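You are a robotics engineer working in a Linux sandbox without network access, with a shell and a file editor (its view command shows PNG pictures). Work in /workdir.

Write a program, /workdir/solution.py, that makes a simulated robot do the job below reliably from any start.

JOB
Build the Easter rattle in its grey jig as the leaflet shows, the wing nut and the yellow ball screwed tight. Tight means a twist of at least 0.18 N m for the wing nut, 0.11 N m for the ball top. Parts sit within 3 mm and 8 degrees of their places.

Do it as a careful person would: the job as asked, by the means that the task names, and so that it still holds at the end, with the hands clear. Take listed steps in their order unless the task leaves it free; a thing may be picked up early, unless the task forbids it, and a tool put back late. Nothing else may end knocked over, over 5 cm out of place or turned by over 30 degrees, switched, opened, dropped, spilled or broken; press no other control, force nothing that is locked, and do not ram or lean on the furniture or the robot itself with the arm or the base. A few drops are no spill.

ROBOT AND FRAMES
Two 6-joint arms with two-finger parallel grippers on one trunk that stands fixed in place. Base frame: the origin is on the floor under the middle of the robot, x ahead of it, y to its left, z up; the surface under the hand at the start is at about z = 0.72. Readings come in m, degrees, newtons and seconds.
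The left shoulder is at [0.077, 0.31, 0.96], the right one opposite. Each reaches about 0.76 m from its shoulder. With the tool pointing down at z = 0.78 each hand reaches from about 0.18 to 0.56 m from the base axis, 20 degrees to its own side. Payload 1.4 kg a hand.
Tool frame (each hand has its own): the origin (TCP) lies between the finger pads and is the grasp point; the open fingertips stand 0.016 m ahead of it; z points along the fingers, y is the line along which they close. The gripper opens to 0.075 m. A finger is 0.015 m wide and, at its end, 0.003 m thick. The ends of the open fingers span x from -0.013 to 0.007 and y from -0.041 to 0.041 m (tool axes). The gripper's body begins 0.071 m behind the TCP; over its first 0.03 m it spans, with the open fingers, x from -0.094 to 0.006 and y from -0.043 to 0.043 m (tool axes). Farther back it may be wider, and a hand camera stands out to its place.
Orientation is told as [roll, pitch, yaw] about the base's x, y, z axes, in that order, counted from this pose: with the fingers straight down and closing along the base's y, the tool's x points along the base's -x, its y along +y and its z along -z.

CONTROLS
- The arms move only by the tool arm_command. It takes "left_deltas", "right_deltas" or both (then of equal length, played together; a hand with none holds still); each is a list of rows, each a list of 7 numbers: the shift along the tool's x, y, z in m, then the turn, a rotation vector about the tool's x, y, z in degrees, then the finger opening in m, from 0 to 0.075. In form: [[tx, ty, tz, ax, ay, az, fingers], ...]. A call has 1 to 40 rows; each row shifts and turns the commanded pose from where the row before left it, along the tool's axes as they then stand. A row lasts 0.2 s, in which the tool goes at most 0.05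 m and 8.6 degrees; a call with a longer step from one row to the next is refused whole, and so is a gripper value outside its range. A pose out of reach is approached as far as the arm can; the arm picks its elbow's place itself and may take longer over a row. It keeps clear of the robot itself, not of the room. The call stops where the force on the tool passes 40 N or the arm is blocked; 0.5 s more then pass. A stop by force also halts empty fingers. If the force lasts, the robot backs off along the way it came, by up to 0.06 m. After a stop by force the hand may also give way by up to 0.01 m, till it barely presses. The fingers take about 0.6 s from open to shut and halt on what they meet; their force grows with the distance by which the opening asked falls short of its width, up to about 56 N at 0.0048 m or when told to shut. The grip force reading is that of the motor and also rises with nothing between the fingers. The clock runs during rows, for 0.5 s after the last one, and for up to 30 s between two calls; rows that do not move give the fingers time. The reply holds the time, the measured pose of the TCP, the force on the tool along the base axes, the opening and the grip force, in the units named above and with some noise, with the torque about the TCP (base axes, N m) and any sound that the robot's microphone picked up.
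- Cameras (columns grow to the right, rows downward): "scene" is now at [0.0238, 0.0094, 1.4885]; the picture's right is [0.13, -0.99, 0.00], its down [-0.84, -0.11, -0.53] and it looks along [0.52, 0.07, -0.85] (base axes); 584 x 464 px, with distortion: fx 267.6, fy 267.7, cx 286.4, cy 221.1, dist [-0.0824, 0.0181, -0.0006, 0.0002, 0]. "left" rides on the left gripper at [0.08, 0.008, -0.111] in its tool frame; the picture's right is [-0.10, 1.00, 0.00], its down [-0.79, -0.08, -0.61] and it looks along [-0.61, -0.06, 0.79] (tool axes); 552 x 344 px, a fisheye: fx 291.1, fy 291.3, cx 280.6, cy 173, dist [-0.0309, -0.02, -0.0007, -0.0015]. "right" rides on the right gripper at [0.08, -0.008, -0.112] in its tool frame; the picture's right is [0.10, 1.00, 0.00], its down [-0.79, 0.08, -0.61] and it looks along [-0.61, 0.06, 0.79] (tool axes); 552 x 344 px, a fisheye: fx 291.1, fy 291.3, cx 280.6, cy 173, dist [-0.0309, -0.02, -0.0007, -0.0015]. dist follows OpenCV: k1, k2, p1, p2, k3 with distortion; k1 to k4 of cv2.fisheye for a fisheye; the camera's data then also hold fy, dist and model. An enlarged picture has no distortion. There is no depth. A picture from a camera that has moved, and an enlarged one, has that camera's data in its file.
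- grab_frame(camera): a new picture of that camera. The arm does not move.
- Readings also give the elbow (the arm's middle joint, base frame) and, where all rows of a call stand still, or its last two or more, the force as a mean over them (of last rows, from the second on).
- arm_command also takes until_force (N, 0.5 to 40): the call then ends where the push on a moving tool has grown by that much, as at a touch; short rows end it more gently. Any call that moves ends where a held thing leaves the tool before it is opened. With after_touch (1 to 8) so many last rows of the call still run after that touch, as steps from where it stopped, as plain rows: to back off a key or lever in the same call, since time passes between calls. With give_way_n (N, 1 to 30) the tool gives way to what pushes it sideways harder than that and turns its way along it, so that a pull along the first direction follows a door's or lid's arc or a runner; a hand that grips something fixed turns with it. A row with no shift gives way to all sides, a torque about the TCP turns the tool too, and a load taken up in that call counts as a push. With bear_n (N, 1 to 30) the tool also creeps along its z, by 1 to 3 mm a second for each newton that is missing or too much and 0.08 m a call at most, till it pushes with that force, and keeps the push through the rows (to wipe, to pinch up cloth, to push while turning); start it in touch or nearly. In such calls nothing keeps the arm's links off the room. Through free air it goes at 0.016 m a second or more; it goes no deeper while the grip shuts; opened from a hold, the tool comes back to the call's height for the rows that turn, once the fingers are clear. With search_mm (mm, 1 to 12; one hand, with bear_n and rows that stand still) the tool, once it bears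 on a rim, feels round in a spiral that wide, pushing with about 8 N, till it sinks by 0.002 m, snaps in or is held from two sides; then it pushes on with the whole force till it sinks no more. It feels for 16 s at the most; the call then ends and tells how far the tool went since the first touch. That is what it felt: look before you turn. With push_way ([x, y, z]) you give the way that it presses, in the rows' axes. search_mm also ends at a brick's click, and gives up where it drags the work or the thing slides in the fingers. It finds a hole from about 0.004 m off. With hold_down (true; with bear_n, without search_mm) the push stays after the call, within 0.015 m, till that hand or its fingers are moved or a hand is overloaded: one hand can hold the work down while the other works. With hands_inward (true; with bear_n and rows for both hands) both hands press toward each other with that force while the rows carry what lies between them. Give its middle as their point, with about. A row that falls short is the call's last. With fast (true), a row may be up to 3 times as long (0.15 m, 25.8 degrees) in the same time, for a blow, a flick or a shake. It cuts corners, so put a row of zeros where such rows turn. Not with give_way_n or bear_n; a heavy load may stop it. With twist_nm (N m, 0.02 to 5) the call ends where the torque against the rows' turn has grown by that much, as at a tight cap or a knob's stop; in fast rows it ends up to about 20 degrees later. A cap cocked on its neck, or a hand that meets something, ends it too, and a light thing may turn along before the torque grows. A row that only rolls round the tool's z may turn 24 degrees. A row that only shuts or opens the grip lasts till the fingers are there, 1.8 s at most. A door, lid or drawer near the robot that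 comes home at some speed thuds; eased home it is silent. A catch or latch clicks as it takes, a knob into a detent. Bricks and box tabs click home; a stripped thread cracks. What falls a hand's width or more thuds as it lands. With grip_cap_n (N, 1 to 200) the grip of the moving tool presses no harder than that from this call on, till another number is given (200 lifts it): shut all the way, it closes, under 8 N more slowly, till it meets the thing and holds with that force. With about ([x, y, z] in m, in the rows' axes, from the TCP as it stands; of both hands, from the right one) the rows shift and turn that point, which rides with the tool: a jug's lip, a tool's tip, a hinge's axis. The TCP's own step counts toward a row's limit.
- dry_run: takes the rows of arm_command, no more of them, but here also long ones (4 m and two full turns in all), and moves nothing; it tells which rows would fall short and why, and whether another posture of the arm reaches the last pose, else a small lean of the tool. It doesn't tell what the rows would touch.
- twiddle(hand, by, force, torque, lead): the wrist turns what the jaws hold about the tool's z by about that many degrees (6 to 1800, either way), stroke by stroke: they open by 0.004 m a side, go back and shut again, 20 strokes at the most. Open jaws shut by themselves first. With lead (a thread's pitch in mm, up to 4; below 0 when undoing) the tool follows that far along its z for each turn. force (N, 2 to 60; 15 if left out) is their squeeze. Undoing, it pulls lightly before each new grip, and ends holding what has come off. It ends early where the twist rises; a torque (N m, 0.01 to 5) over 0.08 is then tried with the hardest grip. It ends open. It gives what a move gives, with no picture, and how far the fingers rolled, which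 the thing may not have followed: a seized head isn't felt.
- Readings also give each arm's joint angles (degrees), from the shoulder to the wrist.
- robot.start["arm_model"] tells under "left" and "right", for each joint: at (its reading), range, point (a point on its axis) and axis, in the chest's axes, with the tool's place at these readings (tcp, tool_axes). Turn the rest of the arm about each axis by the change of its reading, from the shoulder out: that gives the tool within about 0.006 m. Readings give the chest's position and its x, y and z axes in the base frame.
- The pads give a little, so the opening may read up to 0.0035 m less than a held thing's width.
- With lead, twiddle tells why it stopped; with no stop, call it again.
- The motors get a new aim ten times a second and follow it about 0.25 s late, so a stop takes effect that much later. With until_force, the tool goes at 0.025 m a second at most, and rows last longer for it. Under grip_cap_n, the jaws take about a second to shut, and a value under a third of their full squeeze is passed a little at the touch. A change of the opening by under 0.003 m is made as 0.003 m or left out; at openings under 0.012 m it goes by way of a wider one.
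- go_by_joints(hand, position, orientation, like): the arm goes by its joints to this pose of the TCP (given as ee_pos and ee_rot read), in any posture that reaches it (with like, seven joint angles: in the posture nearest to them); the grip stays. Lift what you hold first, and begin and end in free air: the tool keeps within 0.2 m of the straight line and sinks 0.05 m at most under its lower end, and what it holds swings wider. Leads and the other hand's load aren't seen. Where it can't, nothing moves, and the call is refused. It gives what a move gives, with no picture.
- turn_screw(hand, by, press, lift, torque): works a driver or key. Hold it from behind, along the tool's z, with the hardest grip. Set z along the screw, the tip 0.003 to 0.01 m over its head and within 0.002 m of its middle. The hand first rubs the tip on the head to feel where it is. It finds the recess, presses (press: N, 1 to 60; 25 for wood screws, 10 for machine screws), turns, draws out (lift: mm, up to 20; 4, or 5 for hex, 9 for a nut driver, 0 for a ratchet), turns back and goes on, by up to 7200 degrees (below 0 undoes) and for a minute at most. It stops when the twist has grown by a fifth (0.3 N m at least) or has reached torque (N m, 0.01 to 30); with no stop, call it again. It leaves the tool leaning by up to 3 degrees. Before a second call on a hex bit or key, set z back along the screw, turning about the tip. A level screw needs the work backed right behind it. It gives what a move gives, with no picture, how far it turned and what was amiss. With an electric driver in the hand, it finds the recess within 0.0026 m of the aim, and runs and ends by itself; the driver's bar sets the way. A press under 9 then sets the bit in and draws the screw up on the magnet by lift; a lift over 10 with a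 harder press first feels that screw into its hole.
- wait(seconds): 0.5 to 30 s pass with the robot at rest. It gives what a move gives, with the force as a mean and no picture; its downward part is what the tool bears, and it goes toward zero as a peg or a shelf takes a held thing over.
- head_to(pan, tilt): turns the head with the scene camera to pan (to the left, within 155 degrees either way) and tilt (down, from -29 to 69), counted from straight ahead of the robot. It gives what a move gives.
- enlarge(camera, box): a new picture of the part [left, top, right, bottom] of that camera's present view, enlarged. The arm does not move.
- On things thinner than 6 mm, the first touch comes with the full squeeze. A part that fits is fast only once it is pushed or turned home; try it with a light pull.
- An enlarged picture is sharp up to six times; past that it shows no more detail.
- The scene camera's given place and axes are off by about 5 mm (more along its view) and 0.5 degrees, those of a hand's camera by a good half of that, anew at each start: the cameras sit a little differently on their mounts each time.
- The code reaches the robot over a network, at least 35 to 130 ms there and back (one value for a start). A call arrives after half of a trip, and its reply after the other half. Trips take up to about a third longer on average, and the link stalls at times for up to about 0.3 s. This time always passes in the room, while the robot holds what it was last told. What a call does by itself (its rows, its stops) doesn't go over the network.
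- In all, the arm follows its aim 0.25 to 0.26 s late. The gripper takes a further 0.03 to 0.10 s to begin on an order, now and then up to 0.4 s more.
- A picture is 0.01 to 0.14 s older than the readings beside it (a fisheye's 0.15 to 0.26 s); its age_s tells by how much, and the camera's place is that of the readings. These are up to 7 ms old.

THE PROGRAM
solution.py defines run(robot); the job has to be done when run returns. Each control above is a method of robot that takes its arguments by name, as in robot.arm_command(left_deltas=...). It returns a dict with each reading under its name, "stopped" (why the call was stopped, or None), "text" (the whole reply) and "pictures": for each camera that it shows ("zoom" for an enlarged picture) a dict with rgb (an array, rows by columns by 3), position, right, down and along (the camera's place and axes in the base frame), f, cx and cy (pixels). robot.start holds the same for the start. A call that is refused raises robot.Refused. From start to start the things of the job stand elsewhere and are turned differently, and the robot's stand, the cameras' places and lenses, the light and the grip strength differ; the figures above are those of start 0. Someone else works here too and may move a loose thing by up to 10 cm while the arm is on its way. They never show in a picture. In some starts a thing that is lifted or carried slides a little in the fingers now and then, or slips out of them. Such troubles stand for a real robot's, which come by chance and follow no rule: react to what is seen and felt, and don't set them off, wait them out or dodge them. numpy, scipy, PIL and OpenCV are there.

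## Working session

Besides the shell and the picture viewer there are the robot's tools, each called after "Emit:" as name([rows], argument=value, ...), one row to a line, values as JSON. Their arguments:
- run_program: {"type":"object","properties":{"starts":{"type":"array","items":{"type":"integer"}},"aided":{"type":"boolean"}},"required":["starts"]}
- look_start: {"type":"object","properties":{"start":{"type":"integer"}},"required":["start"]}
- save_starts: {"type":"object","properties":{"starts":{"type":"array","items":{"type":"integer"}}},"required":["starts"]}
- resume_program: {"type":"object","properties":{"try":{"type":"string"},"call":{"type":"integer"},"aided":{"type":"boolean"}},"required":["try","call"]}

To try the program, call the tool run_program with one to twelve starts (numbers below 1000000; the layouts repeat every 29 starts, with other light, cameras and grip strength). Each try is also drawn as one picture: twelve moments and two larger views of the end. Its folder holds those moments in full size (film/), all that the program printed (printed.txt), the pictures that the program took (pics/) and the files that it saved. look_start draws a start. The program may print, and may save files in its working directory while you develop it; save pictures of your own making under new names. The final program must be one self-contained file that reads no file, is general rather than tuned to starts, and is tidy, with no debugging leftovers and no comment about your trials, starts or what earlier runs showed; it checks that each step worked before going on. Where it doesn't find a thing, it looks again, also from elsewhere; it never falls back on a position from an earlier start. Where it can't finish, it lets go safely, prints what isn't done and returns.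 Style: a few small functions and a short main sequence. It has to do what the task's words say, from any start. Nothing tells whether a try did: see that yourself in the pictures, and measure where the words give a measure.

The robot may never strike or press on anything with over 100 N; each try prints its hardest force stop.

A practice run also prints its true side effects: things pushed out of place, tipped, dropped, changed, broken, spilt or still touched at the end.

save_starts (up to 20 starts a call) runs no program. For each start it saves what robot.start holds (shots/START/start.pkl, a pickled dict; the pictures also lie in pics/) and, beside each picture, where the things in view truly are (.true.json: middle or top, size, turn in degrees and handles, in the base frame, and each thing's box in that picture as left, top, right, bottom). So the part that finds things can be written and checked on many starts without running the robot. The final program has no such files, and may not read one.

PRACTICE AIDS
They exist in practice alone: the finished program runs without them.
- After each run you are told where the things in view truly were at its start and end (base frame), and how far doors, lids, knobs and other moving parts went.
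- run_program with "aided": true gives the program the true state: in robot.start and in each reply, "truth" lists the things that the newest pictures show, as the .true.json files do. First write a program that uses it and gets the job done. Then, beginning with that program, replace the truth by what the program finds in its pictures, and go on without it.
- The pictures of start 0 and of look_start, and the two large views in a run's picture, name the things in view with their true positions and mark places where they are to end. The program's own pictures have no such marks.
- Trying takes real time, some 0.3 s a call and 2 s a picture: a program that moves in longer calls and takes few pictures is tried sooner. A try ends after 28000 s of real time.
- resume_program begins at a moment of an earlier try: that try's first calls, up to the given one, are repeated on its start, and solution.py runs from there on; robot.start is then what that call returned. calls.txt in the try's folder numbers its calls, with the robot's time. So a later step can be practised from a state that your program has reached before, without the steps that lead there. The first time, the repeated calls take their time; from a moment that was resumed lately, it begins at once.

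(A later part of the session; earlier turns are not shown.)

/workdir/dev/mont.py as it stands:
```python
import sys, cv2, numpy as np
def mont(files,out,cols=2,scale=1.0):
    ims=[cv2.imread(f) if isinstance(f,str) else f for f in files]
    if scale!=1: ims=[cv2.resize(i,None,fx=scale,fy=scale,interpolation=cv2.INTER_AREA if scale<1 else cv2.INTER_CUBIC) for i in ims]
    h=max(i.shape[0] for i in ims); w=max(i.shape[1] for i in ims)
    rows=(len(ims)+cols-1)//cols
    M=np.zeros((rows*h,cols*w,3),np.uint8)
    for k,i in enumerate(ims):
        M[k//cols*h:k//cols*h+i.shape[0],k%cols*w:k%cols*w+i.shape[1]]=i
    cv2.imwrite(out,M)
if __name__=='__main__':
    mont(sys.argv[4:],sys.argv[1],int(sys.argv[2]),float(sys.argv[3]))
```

```bash
cd /workdir/src; cat e_task.py
```

```text
# ---------------------------------------------------------------- the table

ORDER = ('handle', 'plain', 'cog', 'block', 'reed', 'painted', 'nut', 'ball')
SEATS = dict(  # what a part sits on, where (mm), from how high it is threaded on (mm), and its step of symmetry
    handle=('jig', (0, 0, 8.3), 38, 90), plain=('handle', (0, 0, 72), 54, 360), cog=('handle', (0, 0, 80.4), 45, 90),
    block=('plain', (0, 0, 8), 47, 360), reed=('block', (80.1, 0, 0), 26, 180), painted=('block', (0, 0, 25.5), 21, 360),
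    nut=('plain', (164, 0, 41.5), 13, 15), ball=('handle', (0, 0, 114.4), 12, 15))
BESIDE = dict(handle=['jig'], plain=['jig', 'handle'], cog=['plain', 'handle'], block=['plain'], reed=['plain', 'block', 'cog'],
              painted=['plain', 'block', 'cog', 'handle'], nut=['block', 'painted', 'plain'], ball=['cog', 'painted', 'handle'])
PEEK = dict(painted=0.055)  # from so far aside the hand's camera sees the jig past the part
ON_REST = dict(painted=0.014, plain=0.007)  # about how high the cheeks lie at first
UNEVEN = dict(plain=(3, 2), painted=(0.7, 0.2), nut=(0.5, 6))  # how far a part may be from lying flat: mm, degrees
IN_RACK = dict(handle=pose([-0.06, 0.02, 0.006]), reed=pose([0.035, 0.03, 0.021]))
DETOUR = dict(handle=12, reed=9, nut=4)  # the cost from which on a part goes by way of the table; else 6
HANDOVER = 7  # the cost of passing a part from hand to hand
TIGHT = dict(nut=0.25, ball=0.19)  # N m: well over the 0.18 and 0.11 that count as tight
SNUG = 0.07  # N m: from here on a part is turned in small steps
THREAD = dict(nut=0.006, ball=0.004)  # how far above its seat a part meets its thread
PITCH = 0.001
LOOK_ALIKE = dict(cog=45, painted=180)  # turned by so many degrees, a part looks the same but for its holes
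MOST_STEPS, MOST_MISHAPS = 60, 8
MOST_LEAD = np.array([0.004, 0.004, 0, 0.025, 0.025, 0.025])  # of the aim over a part's place, in m and radians


def around(points, margin):
    """The corners of boxes round points."""
    return (np.reshape(points, (-1, 1, 3)) + margin * np.array(list(itertools.product((-1, 1), repeat=3)))).reshape(-1, 3)


def helix(radius, height):
    """Points that circle down from a height and end in the middle."""
    share = np.linspace(1, 0, 30)[:, None]
    return np.c_[np.tile(circle(radius, n=10), (3, 1)) * np.minimum(4 * share, 1), height * share]


def is_flat(part):
    """Whether a part lies so flat that the fingertips have to touch what it lies on."""
    return part.name in ('nut', 'reed') and abs(part.T[2, 2]) < 0.9


def drifts(body, handled):
    """How far a body moves between two looks as a rule; and, for the part being handled, by a slip or a push."""
    if body.name in ('jig', 'fingers'):
        return [0]
    roll = doubt(0, (0, 0, 14 * (body.name == 'nut')))
    if body.arm:
        pivot = adjoint(inv(body.local @ body.middle) @ pose(PAD))
        return [doubt(0.05, 0.2), pivot @ doubt((4, 0.5, 4), (2, 7, 2)) @ pivot.T + roll][:1 + handled]
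    tilt = 0.2 * (body.name in ('handle', *TIGHT))
    return [level_doubt(body.T, (0.3, 0.3, 0), (tilt, tilt, 0.03 / body.shape.length)),
            level_doubt(body.T, (6, 6, 2), (2, 2, 6)) + roll][:1 + handled]


class Workshop:
    """The robot with what it knows of the table."""

    def __init__(self, robot):
        self.robot, self.belief = robot, Belief()
        self.arms = {side: Arm(robot, name, self.belief) for name, side in SIDES.items()}
        self.head = Body(None, camera_pose(robot.start['pictures']['scene']))
        self.head.lens = robot.start['pictures']['scene']
        self.belief.enrol(self.head, doubt((5, 5, 8), 0.5))
        self.pan = robot.start['head pan, tilt'][0]
        self.things, self.done, self.tried = {}, [], {name: [] for name in ORDER}

    def put(self, name, T, mm, degrees, arm=None, like=None):
        """Believe a thing to be at T, give or take so much along and about the room's axes."""
        body = self.things.setdefault(name, Body(SHAPES[name], T, name=name))
        self.belief.place(body, T, level_doubt(T, mm, degrees), arm, self.things.get(like))
        return body

    def ground(self, *without, fitted=()):
        """The table without some things, and with the parts that are going to be fitted."""
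        frame = self.things['jig'].T if 'jig' in self.things else pose([0.6, 0, TABLE], rz(self.pan - 90))
        bodies = [b for b in self.things.values() if b.name not in without and not b.arm]
        return Ground(frame, bodies + [Body(SHAPES[n], self.place_of(n)) for n in fitted])

    def park(self):
        for arm in self.arms.values():
            arm.park(self.pan, self.ground())

    def head_view(self, area, columns, rows):
        """The head camera's view of a rectangle on the table, from several enlarged pictures."""
        steps = np.array([(area[3] - area[2]) / columns, (area[1] - area[2]) / rows])
        tiles = [area[2] + (oblong(0, 1, 0, 1) + at) @ steps for at in np.ndindex(columns, rows)]
        return View([enlarged(self.robot, 'scene', self.head, around(tile, 0.015)) for tile in tiles], self.head)

    def guesses(self, view, name, area):
        """The poses that a thing's colour suggests: (likelihood, pose, what it lies on, mask of its colour)."""
        shape, ground, long = SHAPES[name], self.ground(), SHAPES[name].size > 0.1
        for k, attitude in enumerate(ATTITUDES.get(name, [UPRIGHT])):
            if k < 2:
                mask = coloured(view, 'plain' if name == 'painted' and k else name, area, self.things.values())
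            turns = rz(np.arange(0, 360, 6 if long else 15)) @ attitude
            for T in candidates(view, name, turns, TABLE + ON_REST.get(name, 0), mask)[:4 if k else 6]:
                if not self.tried.get(name):
                    yield 0.65 if k else 1, T, 'table', mask
                    continue
                beds = [ground.bed(view, shape, T, lift, tip * long) for lift, tip in ((0, 0), (0, 0.2), (0.04, 0.2), (0.12, 0))]
                for T in {tuple(T[2].round(3)): T for T in beds}.values():
                    flat = abs(T[2] - resting(shape, attitude, np.zeros(2))[2]).max() < 0.001
                    yield 0.85 if k else 1, T, 'table' if flat else 'things', mask
        if name in IN_RACK and 'rack' in self.things:
            for R in rz([0, 180]):
                yield 1 if self.tried[name] else 3, self.things['rack'].T @ pose(R=R) @ IN_RACK[name], 'rack', mask

    def search(self, view, name, area):
        """Look for a thing all over an area. Tells whether it was found; the more attempts at it, the surer it must be."""
        shape, fits = SHAPES[name], [(0,)]
        for likelihood, T, bed, mask in self.guesses(view, name, area):
            aside, height, tilt = dict(table=(3, *UNEVEN.get(name, (0, 0))), things=(3, 3, 3), rack=(0.8, 0.3, 1.2))[bed]
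            S = level_doubt(T, (aside, aside, height), (tilt, tilt, 1 + 0.3 / shape.size))
            S += doubt((10, 1, 1), (12, 4, 1)) if name == 'plain' else doubt(0.5, 0.1)
            edges, d, _ = locate(view, Body(shape, T), S, self.things.values())
            body = Body(shape, T).moved(d)
            score = likelihood * max(coverage(view, body, mask), 0) ** 0.5 * max(edges, 0) ** 2
            fits.append((score, [body.T], (2 * aside, 2 * aside, height), (tilt, tilt, 2), bed))
        score, *best = max(fits, key=lambda fit: fit[0])
        trace('search', name, score / 10, best[0][0][2, :3] if score else '')
        return score > min(0.12 + 0.02 * len(self.tried.get(name, ())), 0.24) and self.try_poses(view, name, *best)

    def try_poses(self, view, name, poses, mm, degrees, like=None):
        """Look for a thing near some poses. Tells whether it was found."""
        known = [body for body in self.things.values() if body.name != name]
        match = lambda T: locate(view, Body(SHAPES[name], T), level_doubt(T, mm, degrees) + doubt(0.3, 0.3), known)[0]
        body = self.put(name, max(poses, key=match) if len(poses) > 1 else poses[0], mm, degrees, like=like)
        return self.belief.measure(view, body, known) or not self.things.pop(name)

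    def search_rest(self, view):
        """The painted cheek lies on one half of the rest, and the cheeks hide most of it."""
        cheek = self.things['painted'].centre
        ways = [resting(SHAPES['rest'], rz(yaw(cheek)), apply(cheek, [0, y, 0])) for y in (-0.045, 0.045)]
        self.try_poses(view, 'rest', ways, (2, 2, 0), (0, 0, 1), 'painted')

    def survey(self):
        """Find the jig and everything that lies loose, with the arms out of the way."""
        self.park()
        if 'jig' not in self.things:
            area = apply(pose([0.55, 0, TABLE], rz(self.pan - 90)), np.c_[oblong(-0.35, 0.35, -0.2, 0.2), np.zeros(4)])
            if not self.search(self.head_view(area, 2, 1), 'jig', area):
                raise Trouble('the jig was not found')
        area = apply(self.things['jig'].T, WORK_AREA)
        view = self.head_view(area, 4, 2)
        self.check_jig(view)
        self.check_table(view)
        tossed = 'plain' not in self.things and not self.tried['plain']
        for name in ('painted', 'block', 'ball', 'rack', 'plain', 'rest', 'cog', 'handle', 'reed', 'nut'):
            if name not in self.things:
                self.search(view, name, area)
            if name == 'plain' and 'painted' in self.things and 'rest' not in self.things:
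                self.search_rest(view)
        if tossed and 'plain' in self.things:
            T = self.ground('plain').bed(view, SHAPES['plain'], self.things['plain'].T, 0, 0)
            self.try_poses(view, 'plain', [T], (6, 6, 3), 2)
        return view

    def viewpoint(self, patches, weights):
        """Choose (arm, tool pose, which patches show) for a hand camera to see most of the table's weighted patches."""
        count, ground, options = 3000, self.ground(), []
        targets = patches[RANDOM.choice(len(patches), count, p=weights / weights.sum())]
        R = rz(RANDOM.uniform(0, 360, count)) @ rx(RANDOM.uniform(130, 180, count)) @ rz(RANDOM.uniform(0, 360, count))
        cameras = pose(targets + R @ [0, 0.06, -0.29], R)
        for side, arm in self.arms.items():
            tools = cameras @ inv(arm.camera.local)
            for k in np.flatnonzero((strain(side, tools) < 5) & (ground.room(tools, arm.riders(), 2) > 0.03))[:100]:
                x, y, z = apply(inv(cameras[k]), patches).T
                shows = (abs(x) < 0.55 * z) & (y > -0.55 * z) & (y < 0.05 * z) & (z < 0.42)
                shows[shows] = ~hidden(cameras[k, :3, 3], patches[shows], self.things.values())
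                options.append((weights @ shows, arm, tools[k], shows))
        return max(options, key=lambda option: option[0])[1:] if options else None

    def scout(self, name, near=None):
        """Look for a part with the hands' cameras: near a place, or else first where the head does not see."""
        jig = self.things['jig'].T
        patches = apply(jig, np.mgrid[-0.4:0.5:0.02, -0.22:0.16:0.02, :1].reshape(3, -1).T)
        patches = patches[~hidden(jig[:3, 3] + [0, 0, 10], patches, self.things.values())]
        if near is None:
            weights = 1 + 20. * hidden(self.head.T[:3, 3], patches, self.things.values())
        else:
            weights = np.exp(-norm(patches - near, axis=1) / 0.03)
        for _ in range(8 if near is None else 1):
            choice = name not in self.things and self.viewpoint(patches, weights)
            if not choice:
                break
            arm, tool, shows = choice
            self.arms[-arm.side].park(self.pan, self.ground())
            arm.opening = 0.075
            arm.travel(tool, self.ground())
            view = self.look_round(arm)
            if shows.any():
                self.search(view, name, around(patches[shows], 0.015))
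            weights[shows] *= 0.01

    def check_jig(self, view):
        """See how far the rattle is built, and whether the part in work sits on it."""
        self.belief.measure(view, self.things['jig'], self.things.values())
        seen = [self.belief.measure(view, self.on_seat(name), self.things.values()) for name in self.done]
        while seen and seen.pop() is False:
            del self.things[self.done.pop()]
        for name in filter(self.tried.get, ORDER[len(self.done):][:1]):
            if name not in self.things or self.offset(name)[1] < 0.02:
                rise = THREAD.get(name, 0) / 2
                self.try_poses(view, name, up(rise) @ self.seats(name)[:12], (1, 1, 700 * rise), (0, 0, 3), 'jig')

    def check_table(self, view):
        """Forget the loose things that do not show where they should."""
        for name, body in list(self.things.items()):
            others = [b for b in self.things.values() if b is not body]
            if name not in ('jig', *self.done) and len(outline(view, body, others)[0]) > 0.5 * len(outline(view, body, [])[0]):
                if not self.belief.measure(view, body, others, [level_doubt(body.T, (2, 2, 0), (0, 0, 1))]):
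                    trace('lost', name)
                    del self.things[name]

    def measure(self, view, names, bodies, handled):
        """Measure things in a picture. Tells for each whether it shows; None if it is hidden."""
        named = {body.name: body for body in bodies}
        return {n: self.belief.measure(view, named[n], bodies, drifts(named[n], n == handled)) for n in dict.fromkeys(names)}

    def check_holes(self, view, part, bodies):
        """Believe a part to be turned to its look-alike, if a near view fits that better."""
        twin, others = part.moved(np.radians([0] * 5 + [LOOK_ALIKE[part.name]])), [b for b in bodies if b is not part]
        now, turned = (locate(view, body, doubt(0.3, 0.3), others)[0] for body in (part, twin))
        if turned > now + 0.025 and not part.arm:
            self.put(part.name, twin.T, 0.5, 0.5, like=part.name)

    def look(self, arm, name, beside=(), with_head=False):
        """Measure a part and things beside it with the hand's camera, and with the head's too if asked.

        Tells whether the part may be where it is believed to be.
        """
        part, bodies = self.things[name], [*self.things.values(), arm.jaws]
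        view, edge_on = arm.view(around(apply(part.T, part.shape.corners), 0.015)), part.arm and name == 'reed'
        seen = [self.measure(view, [name, *beside] if part.arm else [*beside, name], bodies, None if edge_on else name)[name]]
        if name in LOOK_ALIKE and 'fingers' in beside:
            self.check_holes(view, part, bodies)
        if with_head or edge_on:
            view = View([enlarged(self.robot, 'scene', self.head, around(part.centre[:3, 3], 0.09))], self.head)
            handled = name if edge_on or not seen[0] else None
            seen.append(self.measure(view, ['jig', *beside, name], bodies + arm.blinds, handled)[name])
        return any(seen) or False not in seen

    def look_round(self, arm, handled=None):
        """A wide look, to learn the arm's errors from what shows best."""
< truncated lines 246-337 >
...0.1:
            lay = np.where(sure & (tools[:, 2, 2] < -0.85), own + HANDOVER, np.inf)
            *way, spot, second = best_handover(name, jig, fetch, {s: np.minimum(deliver[s], lay) for s in deliver})
            ways.append((*way, functools.partial(self.hand_over, spot=spot, k=second)))
        return cheapest(ways)[1:]

    def opening(self, name, tool, width):
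        """How wide the jaws can open round a part of that width (mm)."""
        extra = 12 if self.ground(name).admits(tool[None], np.array([width]), 12)[0] else 7
        return min(width + extra, 75) / 1000

    def pick(self, arm, name, k):
        """Take a part by a grasp. Tells whether it did; it does not where a near look speaks against the grasp."""
        part, grasp, width = self.things[name], grasps(name)[0][k], grasps(name)[1][k]
        self.tried[name].append(k)
        self.arms[-arm.side].park(self.pan, self.ground())
        arm.opening = min(width / 1000 + 0.024, 0.075)
        arm.travel(arm.above(up(0.04) @ part.T @ grasp, np.array([[0, 0, -0.08]])), self.ground())
        self.look_round(arm, name)
        for height in (0.035, 0.015, 0.001):
            tool, leeway = part.T @ grasp, up(0.005 if is_flat(part) else 0.002)
            room = self.ground(name).room(leeway @ tool, *hand_points(width + 6))
            if room < 0 or slack(arm.side, tool) < 0 or norm(tool - arm.tool) > 0.7:
                return False
            arm.opening = self.opening(name, leeway @ tool, width)
            arm.go(up(height) @ tool, max(height / 2, 0.005))
            if height > 0.01 and not self.look(arm, name, ['fingers']):
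                return self.seek(name)
        arm.settle(tool)
        if is_flat(part):
            arm.send([up(lowest(part.T, part.shape) - lowest(arm.tool, fingers(width)) - 0.002) @ arm.aim])
        opening, makeshift = arm.opening, grasps(name)[2][k] >= MAKESHIFT
        arm.set_jaws(0)
        if arm.width < 0.001 or abs(arm.width * 1000 - width) > 5 and not makeshift:
            arm.relax()
            arm.set_jaws(opening)
            return self.seek(name)
        arm.source, arm.grasp, arm.held = part.T, k, self.put(name, part.T, 1.2, 1.5, arm, name)
        arm.go(up(0.035) @ arm.tool, 0.006)
        if not makeshift:
            self.watch(arm)
        SAVE(self, 'picked')
        return True

    def seek(self, name):
        """Look for a part that is not where it was."""
        self.scout(name, self.things.pop(name).centre[:3, 3])

    def watch(self, arm, beside=()):
        if arm.width < 0.001 or not self.look(arm, arm.held.name, beside, bool(beside)):
            raise Trouble(f'the {arm.held.name} does not show in the hand')

    def balance(self, arm):
        """Press the reed on the table and grip it anew, till nothing pushes it sideways and it stands on its edge."""
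        arm.follow([up(-0.004) @ arm.tool])
        for opening in (0.007, 0, 0.007, 0):
            arm.set_jaws(opening)

    def release(self, arm):
        part, arm.held = arm.held, None
        self.put(part.name, part.T, 1.2, 1.5, like=part.name)
        arm.set_jaws(self.opening(part.name, up(0.002) @ arm.tool, round(arm.width * 1000) + 1))
        arm.go(up(0.03) @ arm.tool, 0.008)

    def set_down(self, arm, spot):
        """Set the held part down on the table."""
        part = arm.held
        goal = lambda height: up(height) @ spot @ inv(part.local)
        arm.travel(goal(0.025), self.ground())
        self.look_round(arm)
        arm.go(goal(0.01))
        seen = self.look(arm, part.name, with_head=True)
        arm.go(goal(0.001), 0.004)
        arm.settle(goal(0), 0.002)
        if part.name == 'reed':
            self.balance(arm)
        else:
            arm.relax()
        self.release(arm)
        R, tilt = (rz(yaw(part.T)), 0) if spot[2, 2] > 0.5 else (spot[:3, :3], 3)
        if spot is not arm.source:
            self.put(part.name, resting(part.shape, R, part.centre[:3, 3]), (2.5, 2.5, 0), (tilt, tilt, 3), like='jig')
        if not seen:
            self.seek(part.name)

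    def thread_on(self, arm, seat):
        """Lower the held part to its seat, looking and correcting on the way; where it catches, wiggle it."""
        part, name = arm.held, arm.held.name
        entry, floor = SEATS[name][2] / 1000, THREAD.get(name, 0)
        seat = seat @ grasps(name)[0][arm.grasp] @ part.local
        goal = lambda height: up(height) @ self.nearest_seat(name, seat) @ inv(part.local)
        peek = pose(-PEEK.get(name, 0) * self.things['jig'].T[:3, 1])
        arm.travel(arm.above(peek @ goal(entry), arm.riders()), self.ground())
        self.look_round(arm)
        arm.go(goal(entry + 0.012))
        self.watch(arm, BESIDE[name])
        height, lead, waited = entry + 0.006, np.zeros(6), 0
        arm.go(goal(height), 0.005)
        for _ in range(60):
            self.watch(arm, BESIDE[name])
            _, aside, error = self.offset(name)
            above, path = -error[2], np.zeros((1, 3))
            caught = above > height + 0.0055
            trace('thread', name, above, aside, height, waited, -error, lead, TRUTH(name))
            if self.in_place(name) and (caught or above < floor + 0.001):
                return
            if aside > 0.025 or slack(arm.side, goal(height)) < -5:
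                break
            error[3:] -= error[3:].clip(-0.001 / part.shape.size, 0.001 / part.shape.size)
            lead[:2] *= 0.7 if height < entry else 1
            lead = (lead + 0.6 * error).clip(-MOST_LEAD, MOST_LEAD)
            if caught and waited >= 5:
                height, lead, waited = min(above + 0.008, entry + 0.006), 0 * lead, 0
            elif caught:
                height, waited = max(height - 0.001, above - 0.01), waited + 1
                path = helix(0.002 + 0.0007 * waited, above - height + 0.001)
            elif aside < 0.001 or waited >= 3 or height < entry:
                height, waited = min(height - 0.002, above - 0.004), 0
            else:
                waited += 1
            middle = pose(part.centre[:3, 3])
            arm.follow(pose(path) @ middle @ untwist(lead) @ inv(middle) @ goal(height))
        raise Trouble(f'the {name} does not go into its place')

    def hand_over(self, giver, spot, k):
        """Hold a part out for the other hand, which takes it by a grasp."""
        part, taker = giver.held, self.arms[-giver.side]
        grasp, width, _ = (column[k] for column in grasps(part.name))
        giver.travel(spot @ inv(part.local), self.ground())
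        taker.opening = min(width / 1000 + 0.024, 0.075)
        taker.travel(part.T @ grasp @ up(-STAND_OFF), self.ground())
        self.look_round(taker)
        for back in (0.04, 0.025):
            taker.go(part.T @ grasp @ up(-back), 0.01)
            self.look(taker, part.name, ['fingers'])
        taker.go(part.T @ grasp, 0.005)
        taker.settle(part.T @ grasp)
        taker.set_jaws(0)
        if abs(taker.width * 1000 - width) < min(4, width - 1):
            self.put(part.name, part.T, 2, 2.5, taker, part.name)
            taker.held, taker.grasp, taker.source, giver.held = part, k, giver.source, None
        free = taker if giver.held else giver
        free.set_jaws(free.width + 0.02)
        free.go(free.tool @ up(-STAND_OFF), 0.01)
        free.park(self.pan, self.ground())
        if giver.held:
            raise Trouble(f'the {part.name} was not handed over')
        self.unload(taker, True)

    def fit(self, arm, seat):
        name = arm.held.name
        self.thread_on(arm, seat)
        arm.relax()
        self.release(arm)
        self.inspect(arm, name)

    def unload(self, arm, due):
        """Put what an arm holds in its place, on a free spot, or else back where it was."""
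        finish = self.plan(arm.held.name, due)[2] or functools.partial(self.set_down, spot=arm.source)
        finish(arm)

    # ------------------------------------------------------------ screwing

    def plan_strokes(self, name):
        """Choose (arm, grasp, the part's first and last yaw) for the strokes that screw a part on."""
        tools, widths, costs = grasps(name)
        among = (widths > 20) & (costs < 1) & (tools[:, 2, 2] < -0.5) & (tools[:, 2] @ np.r_[PAD, 1] < 0.0115)
        ground, place, options = self.ground(name), self.seats(name)[0][:3, 3], []
        for side, first, span in itertools.product(self.arms, range(0, 360, 5), (120, 100)):
            poses = pose(place, rz(np.linspace(first, first - span, 5)))
            cost = grasp_costs(side, name, [poses[1], up(0.03) @ poses[1], *poses], ground, among)
            options.append((cost.min() - span / 3, self.arms[side], tools[cost.argmin()], first, first - span))
        cost, *best = cheapest(options)
        if not np.isfinite(cost):
            raise Trouble(f'no grasp turns the {name}')
        return best

    def inspect(self, arm, name):
        """Measure a part that is on the jig. Gives its height above its seat."""
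        if not self.look(arm, name, BESIDE[name], True):
            raise Trouble(f'the {name} does not show in its place')
        trace('inspect', name, *self.offset(name), TRUTH(name))
        return -self.offset(name)[2][2]

    def on_stud(self, name, height, angle, degrees=8):
        T = pose(self.seats(name)[0][:3, 3] + [0, 0, np.clip(height, 0, THREAD[name] + 0.0005)], rz(angle))
        self.put(name, T, (0.5, 0.5, 0.6), (1, 1, degrees), like=SEATS[name][0])

    def stroke(self, arm, name, turn, bit):
        """Turn the gripped part clockwise by so many degrees, bit by bit. Gives how far it went and the last twist felt.

        The stroke ends early where the part is tight, or where the nut's wing tips begin to slip off the pads.
        """
        axis, grip = pose(self.things[name].T[:3, 3]), arm.tool
        at = lambda angle: up(-0.0035) @ axis @ pose(R=rz(-angle)) @ inv(axis) @ grip
        angle, width, felt = 0, arm.width, SNUG * (bit < 10)
        while felt < TIGHT[name] and angle < turn:
            step = np.interp(felt, [0.05, SNUG, TIGHT[name]], [min(bit, turn - angle + 0.5), 2.5, 0.9])
            arm.follow([at(a) for a in np.linspace(angle, angle + step, int(step / 8) + 2)[1:]])
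            if felt > 0.12 and width > 0.02 and arm.width < width - 0.001:
                break
            angle, felt = angle + step, arm.torque
            if felt > TIGHT[name] - 0.03:
                felt = arm.mean_torque()
            trace('  piece', round(angle), round(-yaw(arm.tool @ inv(grip))), felt / 10, TRUTH(name)) if felt > 0.06 else 0
        return -yaw(arm.tool @ inv(grip)), felt

    def screw(self, name):
        """Turn a part on its stud, stroke by stroke, until it is tight. The nut is gripped by its wing tips or its hub."""
        part = self.things[name]
        arm, grasp, first, last = self.plan_strokes(name)
        tool = lambda angle: pose(part.T[:3, 3], rz(angle)) @ up(-0.0025) @ grasp
        self.arms[-arm.side].park(self.pan, self.ground())
        self.on_stud(name, -self.offset(name)[2][2], yaw(part.T))
        arm.opening, ready, left, felt = 0.05, first - 25, THREAD[name], 0
        arm.travel(arm.above(tool(ready), arm.riders()), self.ground())
        self.look_round(arm)
        arm.go(up(0.02) @ tool(ready))
        self.on_stud(name, self.inspect(arm, name), yaw(part.T))
        arm.go(tool(ready))
        for _ in range(60):
            height = self.inspect(arm, name)
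            grips = yaw(part.T) + np.array([0, 188 - first + last])
            angle = first - min((first - grips) % 180) if name == 'nut' else ready
            SAVE(self, 'stroke', side=arm.side)
            arm.go(tool(angle))
            arm.settle(tool(angle), 0.002)
            arm.set_jaws(0)
            bit = 2 if felt > SNUG else 6 if min(left, height) < 0.002 else 30
            turned, felt = self.stroke(arm, name, angle - last, bit) if arm.width > 0.009 else (0, 0)
            left = min(left, height) - turned / 360 * PITCH
            self.on_stud(name, height - turned / 360 * PITCH, yaw(part.T) - turned, 8 if turned else 40)
            arm.set_jaws(0.05)
            if felt >= TIGHT[name]:
                break
            arm.follow([tool(a) for a in np.linspace(angle - turned, ready, 13)])
        arm.go(up(0.03) @ arm.tool, 0.008)
        if felt < TIGHT[name] or height > 0.002:
            raise Trouble(f'the {name} does not get tight on its seat')
        print(f'The {name} is tight at {felt:.2f} N m.')

    # ------------------------------------------------------------ the job

    def step(self):
        """Do the next thing that brings the rattle on."""
        name = ORDER[len(self.done)]
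        if name not in self.things:
            self.survey()
            for missing in ORDER:
                self.scout(missing)
        if name not in self.things:
            raise Trouble(f'the {name} was not found')
        if self.in_place(name):
            if name in TIGHT:
                self.screw(name)
            self.on_seat(name)
            return self.done.append(name)
        for part in itertools.chain(self.hemmed_in(), [name], self.in_the_way(name)):
            side, k, finish = self.plan(part, part == name)
            if finish:
                return self.pick(self.arms[side], part, k) and finish(self.arms[side])
        del self.things[name]
        raise Trouble(f'no grasp reaches the {name}')

    def recover(self):
        """Empty the hands and look at the table anew."""
        for arm in self.arms.values():
            if arm.held and arm.width > 0.001:
                self.unload(arm, False)
            elif arm.held:
                del self.things[arm.held.name]
                arm.held = None
            elif arm.opening == 0:
                arm.set_jaws(arm.width + 0.012)
        self.survey()

    def let_go(self):
        """Open the hands and take them clear of the work."""
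        for arm in self.arms.values():
            with contextlib.suppress(Trouble, self.robot.Refused):
                arm.set_jaws(max(arm.opening, arm.width + 0.012 * (arm.opening == 0)))
                arm.park(self.pan, self.ground())


def run(robot):
    shop, mishaps, troubled = Workshop(robot), 0, False
    for _ in range(MOST_STEPS):
        try:
            if troubled or len(shop.done) == len(ORDER):
                troubled = False
                shop.recover()
            if len(shop.done) == len(ORDER) or mishaps >= MOST_MISHAPS:
                break
            shop.step()
            SAVE(shop, 'step')
        except (Trouble, robot.Refused) as trouble:
            print('Trouble:', trouble)
            trace('== TROUBLE', trouble)
            troubled, mishaps = True, mishaps + 1
    shop.let_go()
    print('Not done: ' + ', '.join(ORDER[len(shop.done):]) if len(shop.done) < len(ORDER) else 'The rattle is built.')


def SAVE(*a, **k):
    pass


def trace(*a):
    pass


def TRUTH(name):
    pass


def NOTE(*a):
    pass
```

```bash
cd /workdir/src; sed -n 244,340p e_task.py
```

```text
    def look_round(self, arm, handled=None):
        """A wide look, to learn the arm's errors from what shows best."""
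        view = arm.view(apply(arm.camera.T, around([0, 0, 0.2], 0.08)))
        jig, built = self.things['jig'], [self.things[n] for n in self.done]
        bodies = [Body(PALM, arm.tool), *self.things.values(), arm.jaws]
        showing = {b: len(outline(view, b, [o for o in bodies if o is not b])[0]) for b in bodies[1:]}
        showing[jig] += sum(showing.pop(b) for b in built)
        for body in sorted(showing, key=lambda b: (not b.arm, -showing[b])):
            if body is jig and showing[jig] > 100 and not self.belief.measure(view, jig, bodies, fixed=built):
                arm.distrust(20)
                self.belief.measure(view, jig, bodies, fixed=built)
            elif body is not jig and showing[body] > 40:
                self.belief.measure(view, body, bodies, drifts(body, body.name == handled))
        return view

    def place_of(self, name):
        """Where the jig or a part of the rattle is, or is going to be."""
        return self.things[name].T if name in ('jig', *self.done) else self.seats(name)[0]

    def seats(self, name):
        """All poses at which a part is in its place."""
        base, offset, _, step = SEATS[name]
        T = self.place_of(base) @ pose(np.array(offset) / 1000)
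        if name in ('plain', 'painted'):
            T[:2, 3] = apply(self.place_of('handle'), [0, 0, 0.09])[:2]
        return pose(T[:3, 3], rz(yaw(self.things['jig'].T if name == 'plain' else T) + np.arange(0, 360, step)))

    def nearest_seat(self, name, T):
        return min(self.seats(name), key=lambda seat: norm(seat[:3, :3] - T[:3, :3]))

    def offset(self, name):
        """How far a part is above and beside its seat at worst, and the shift and turn that take it there."""
        T, corners = self.things[name].T, SHAPES[name].corners
        seat = self.nearest_seat(name, T)
        if name in TIGHT:
            seat[:3, :3], corners = rz(yaw(T)), corners[corners[:, 2] < 0.001]
        off = apply(seat, corners) - apply(T, corners)
        return -off[:, 2].min(), norm(off[:, :2], axis=1).max(), np.r_[off.mean(0), rotvec(seat[:3, :3] @ T[:3, :3].T)]

    def in_place(self, name):
        above, aside, _ = self.offset(name)
        return above < THREAD.get(name, 0.001) + 0.0035 and aside < 0.0055

    def on_seat(self, name):
        """Believe a part to lie level at the height of its seat."""
        T, shape = self.things[name].T, SHAPES[name]
        seat = self.nearest_seat(name, T)
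        if self.offset(name)[1] < 0.0035:
            seat = resting(shape, rz(yaw(T)), apply(T, shape.middle), seat[2, 3])
        return self.put(name, seat, (0.8, 0.8, 0.1), (0.1, 0.1, 0.07 / shape.length), like='jig')

    # ------------------------------------------------------------ moving parts

    def fetching(self, name, ground):
        """For each arm, the cost of each grasp for lifting a part from where it lies; those tried before cost more."""
        part, (tools, _, costs) = self.things[name], grasps(name)
        if part.arm:
            return {part.arm.side: np.where(np.arange(len(costs)) == part.arm.grasp, 0, np.inf)}
        T = up(0.002 * is_flat(part)) @ part.T
        costs = costs + sum(np.exp(-4 * norm(tools - tools[k], axis=(1, 2)) ** 2) for k in self.tried[name][1:])
        return {side: costs + grasp_costs(side, name, [T, up(0.04) @ T], ground) for side in self.arms}

    def hemmed_in(self):
        """Later parts that the growing rattle would put out of reach."""
        for k, name in enumerate(ORDER):
            if k > len(self.done) and name in self.things:
                now, then = (np.concatenate(list(self.fetching(name, ground).values()))
                             for ground in (self.ground(name), self.ground(*ORDER[:k + 1], fitted=ORDER[:k])))
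                if then.min() > MAKESHIFT and np.exp(-then).sum() < np.exp(-now).sum() / 2:
                    yield name

    def in_the_way(self, name):
        """Later parts without which there would be a way for a part."""
        for other in filter(self.things.get, ORDER[len(self.done) + 1:]):
            body = self.things.pop(other)
            finish, self.things[other] = self.plan(name, True)[2], body
            if finish:
                yield other

    def plan(self, name, due):
        """Choose (side, grasp, what the arm does with the part): fit it if it is due, set it down or hand it over."""
        part, earlier, (tools, _, own), jig = self.things[name], ORDER[:ORDER.index(name)], grasps(name), self.things['jig'].T
        fetch, seats, entry = self.fetching(name, self.ground(name)), self.seats(name), up(SEATS[name][2] / 1000 + 0.006)
        ground, sure = self.ground(name, *earlier, fitted=earlier), own < MAKESHIFT
        at_seat = {s: np.array([grasp_costs(s, name, [G, entry @ G], ground, sure) for G in seats]) for s in self.arms}
        deliver, ways = {s: own + at_seat[s].min(0) for s in self.arms}, [(np.inf, 0, 0, None)]
        for side in fetch if due else ():
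            cost = fetch[side] + at_seat[side]
            n, k = np.unravel_index(cost.argmin(), cost.shape)
            ways.append((cost[n, k], side, k, functools.partial(self.fit, seat=seats[n])))
        if cheapest(ways)[0] > DETOUR.get(name, 6):
            *way, spot = best_stopover(part, jig, self.ground(name, fitted=earlier), fetch, deliver)
            ways.append((*way, functools.partial(self.set_down, spot=spot)))
        if cheapest(ways)[0] > 2 * HANDOVER and due and not part.arm and part.shape.size > 0.1:
            lay = np.where(sure & (tools[:, 2, 2] < -0.85), own + HANDOVER, np.inf)
            *way, spot, second = best_handover(name, jig, fetch, {s: np.minimum(deliver[s], lay) for s in deliver})
            ways.append((*way, functools.partial(self.hand_over, spot=spot, k=second)))
```

```bash
cd /workdir/runs/038_start16/pics; F=$(ls *.png | sort -n | awk -F_ '$1>108 && $1<256' | tr '\n' ' '); echo $F; F=$(ls *.png | sort -n | awk -F_ '$1>186 && $1<254' | tr '\n' ' ');  python /workdir/dev/mont.py /tmp/m.png 4 0.62 $F
```

```text
109_zoom.png 111_zoom.png 112_zoom.png 117_zoom.png 118_zoom.png 127_zoom.png 129_zoom.png 131_zoom.png 137_zoom.png 145_zoom.png 148_zoom.png 150_zoom.png 165_zoom.png 167_zoom.png 168_zoom.png 186_zoom.png 188_zoom.png 191_zoom.png 199_zoom.png 205_zoom.png 206_zoom.png 207_zoom.png 208_zoom.png 209_zoom.png 210_zoom.png 211_zoom.png 212_zoom.png 217_zoom.png 219_zoom.png 221_zoom.png 234_zoom.png 236_zoom.png 238_zoom.png
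```

View /tmp/m.png

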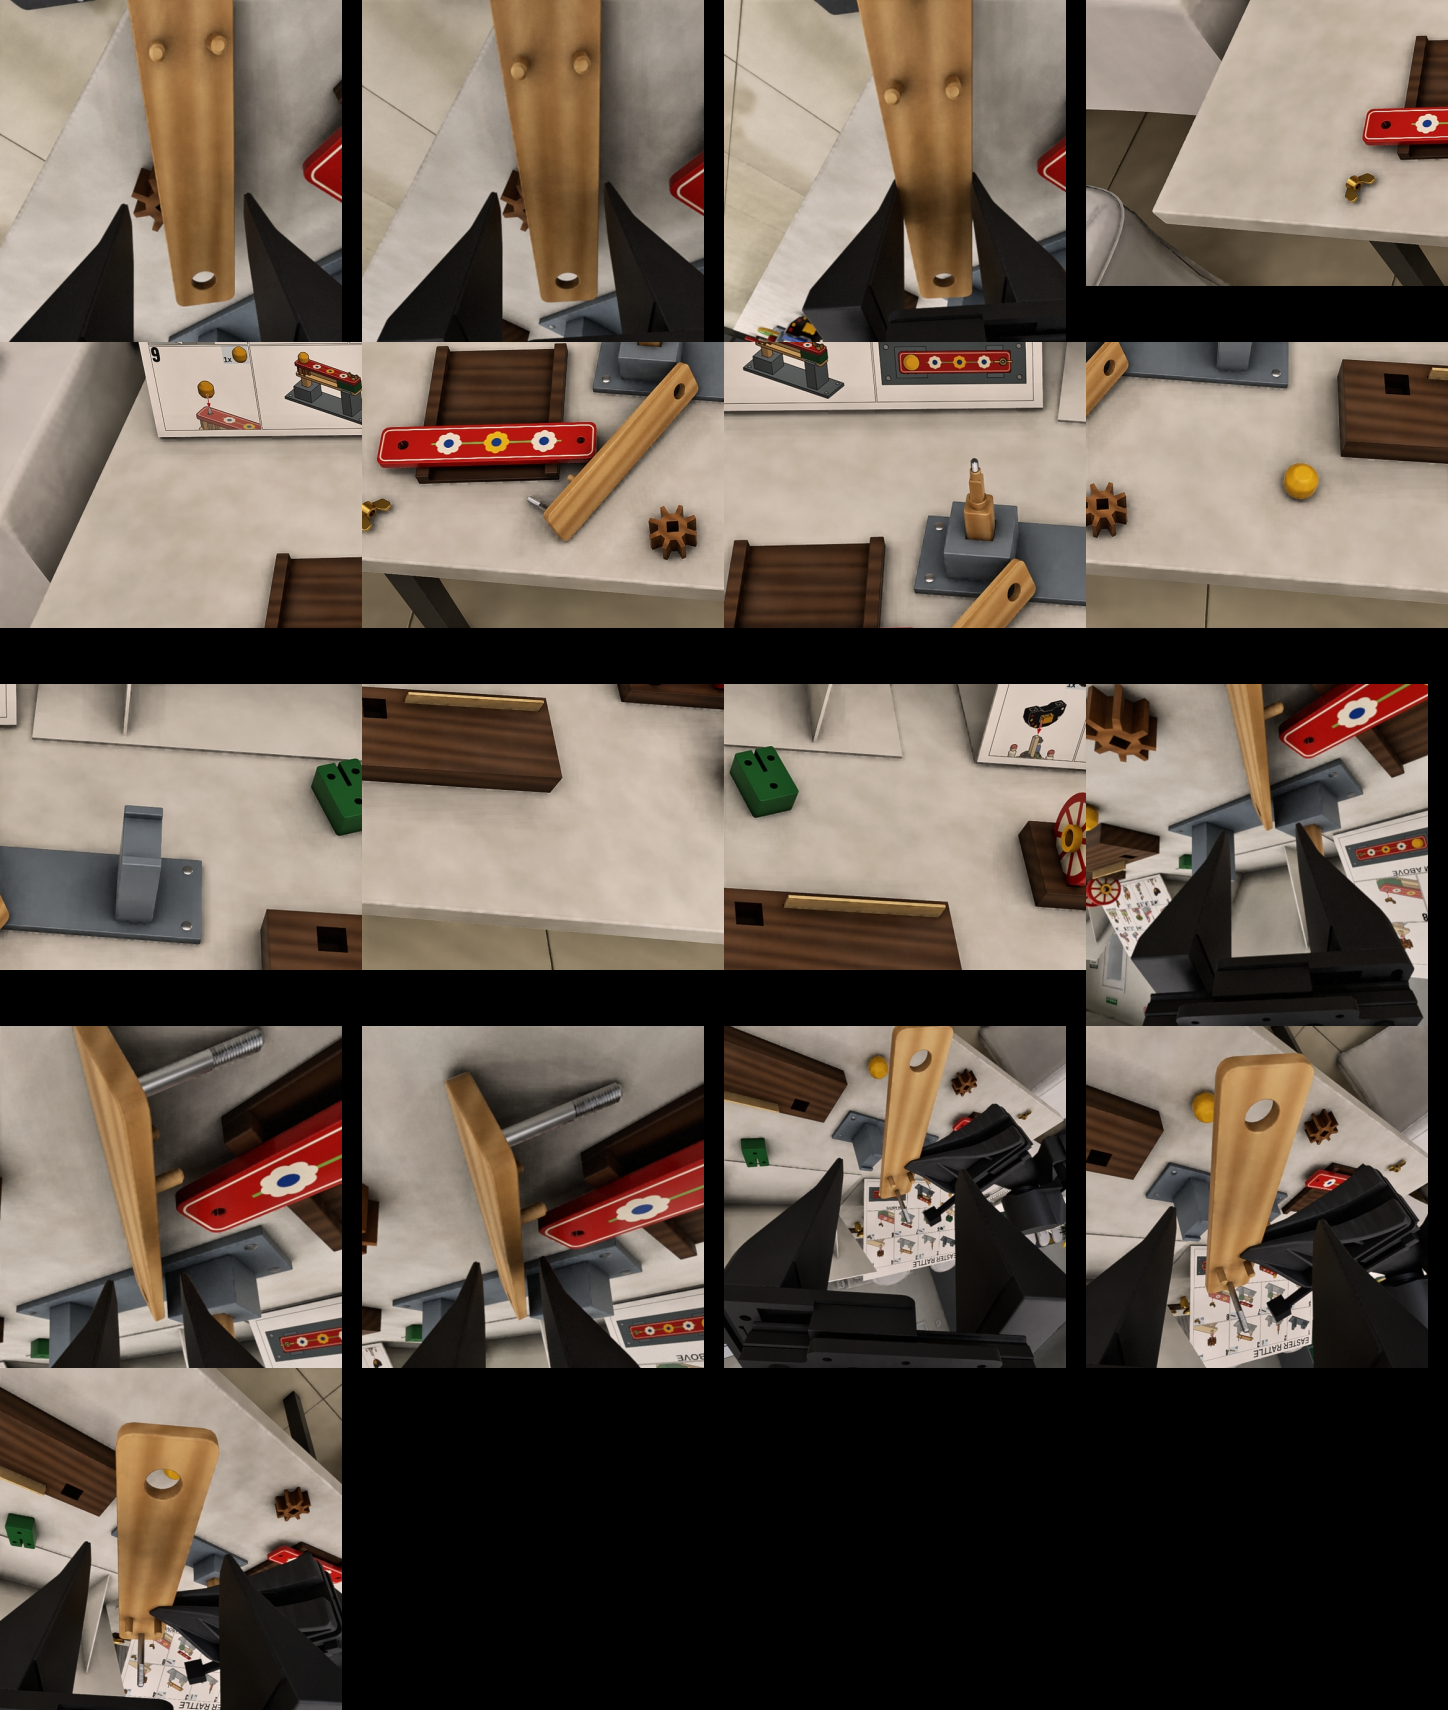

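```bash
cd /workdir/runs/038_start16/pics; F=$(ls *.png | sort -n | awk -F_ '$1>238 && $1<290' | head -11| tr '\n' ' '); echo $F;  python /workdir/dev/mont.py /tmp/m.png 4 0.7 ../film/05_324s.png $F
```

```text
256_zoom.png 258_zoom.png 259_zoom.png 275_zoom.png 277_zoom.png 281_zoom.png 286_zoom.png 287_zoom.png 288_zoom.png 289_zoom.png
```

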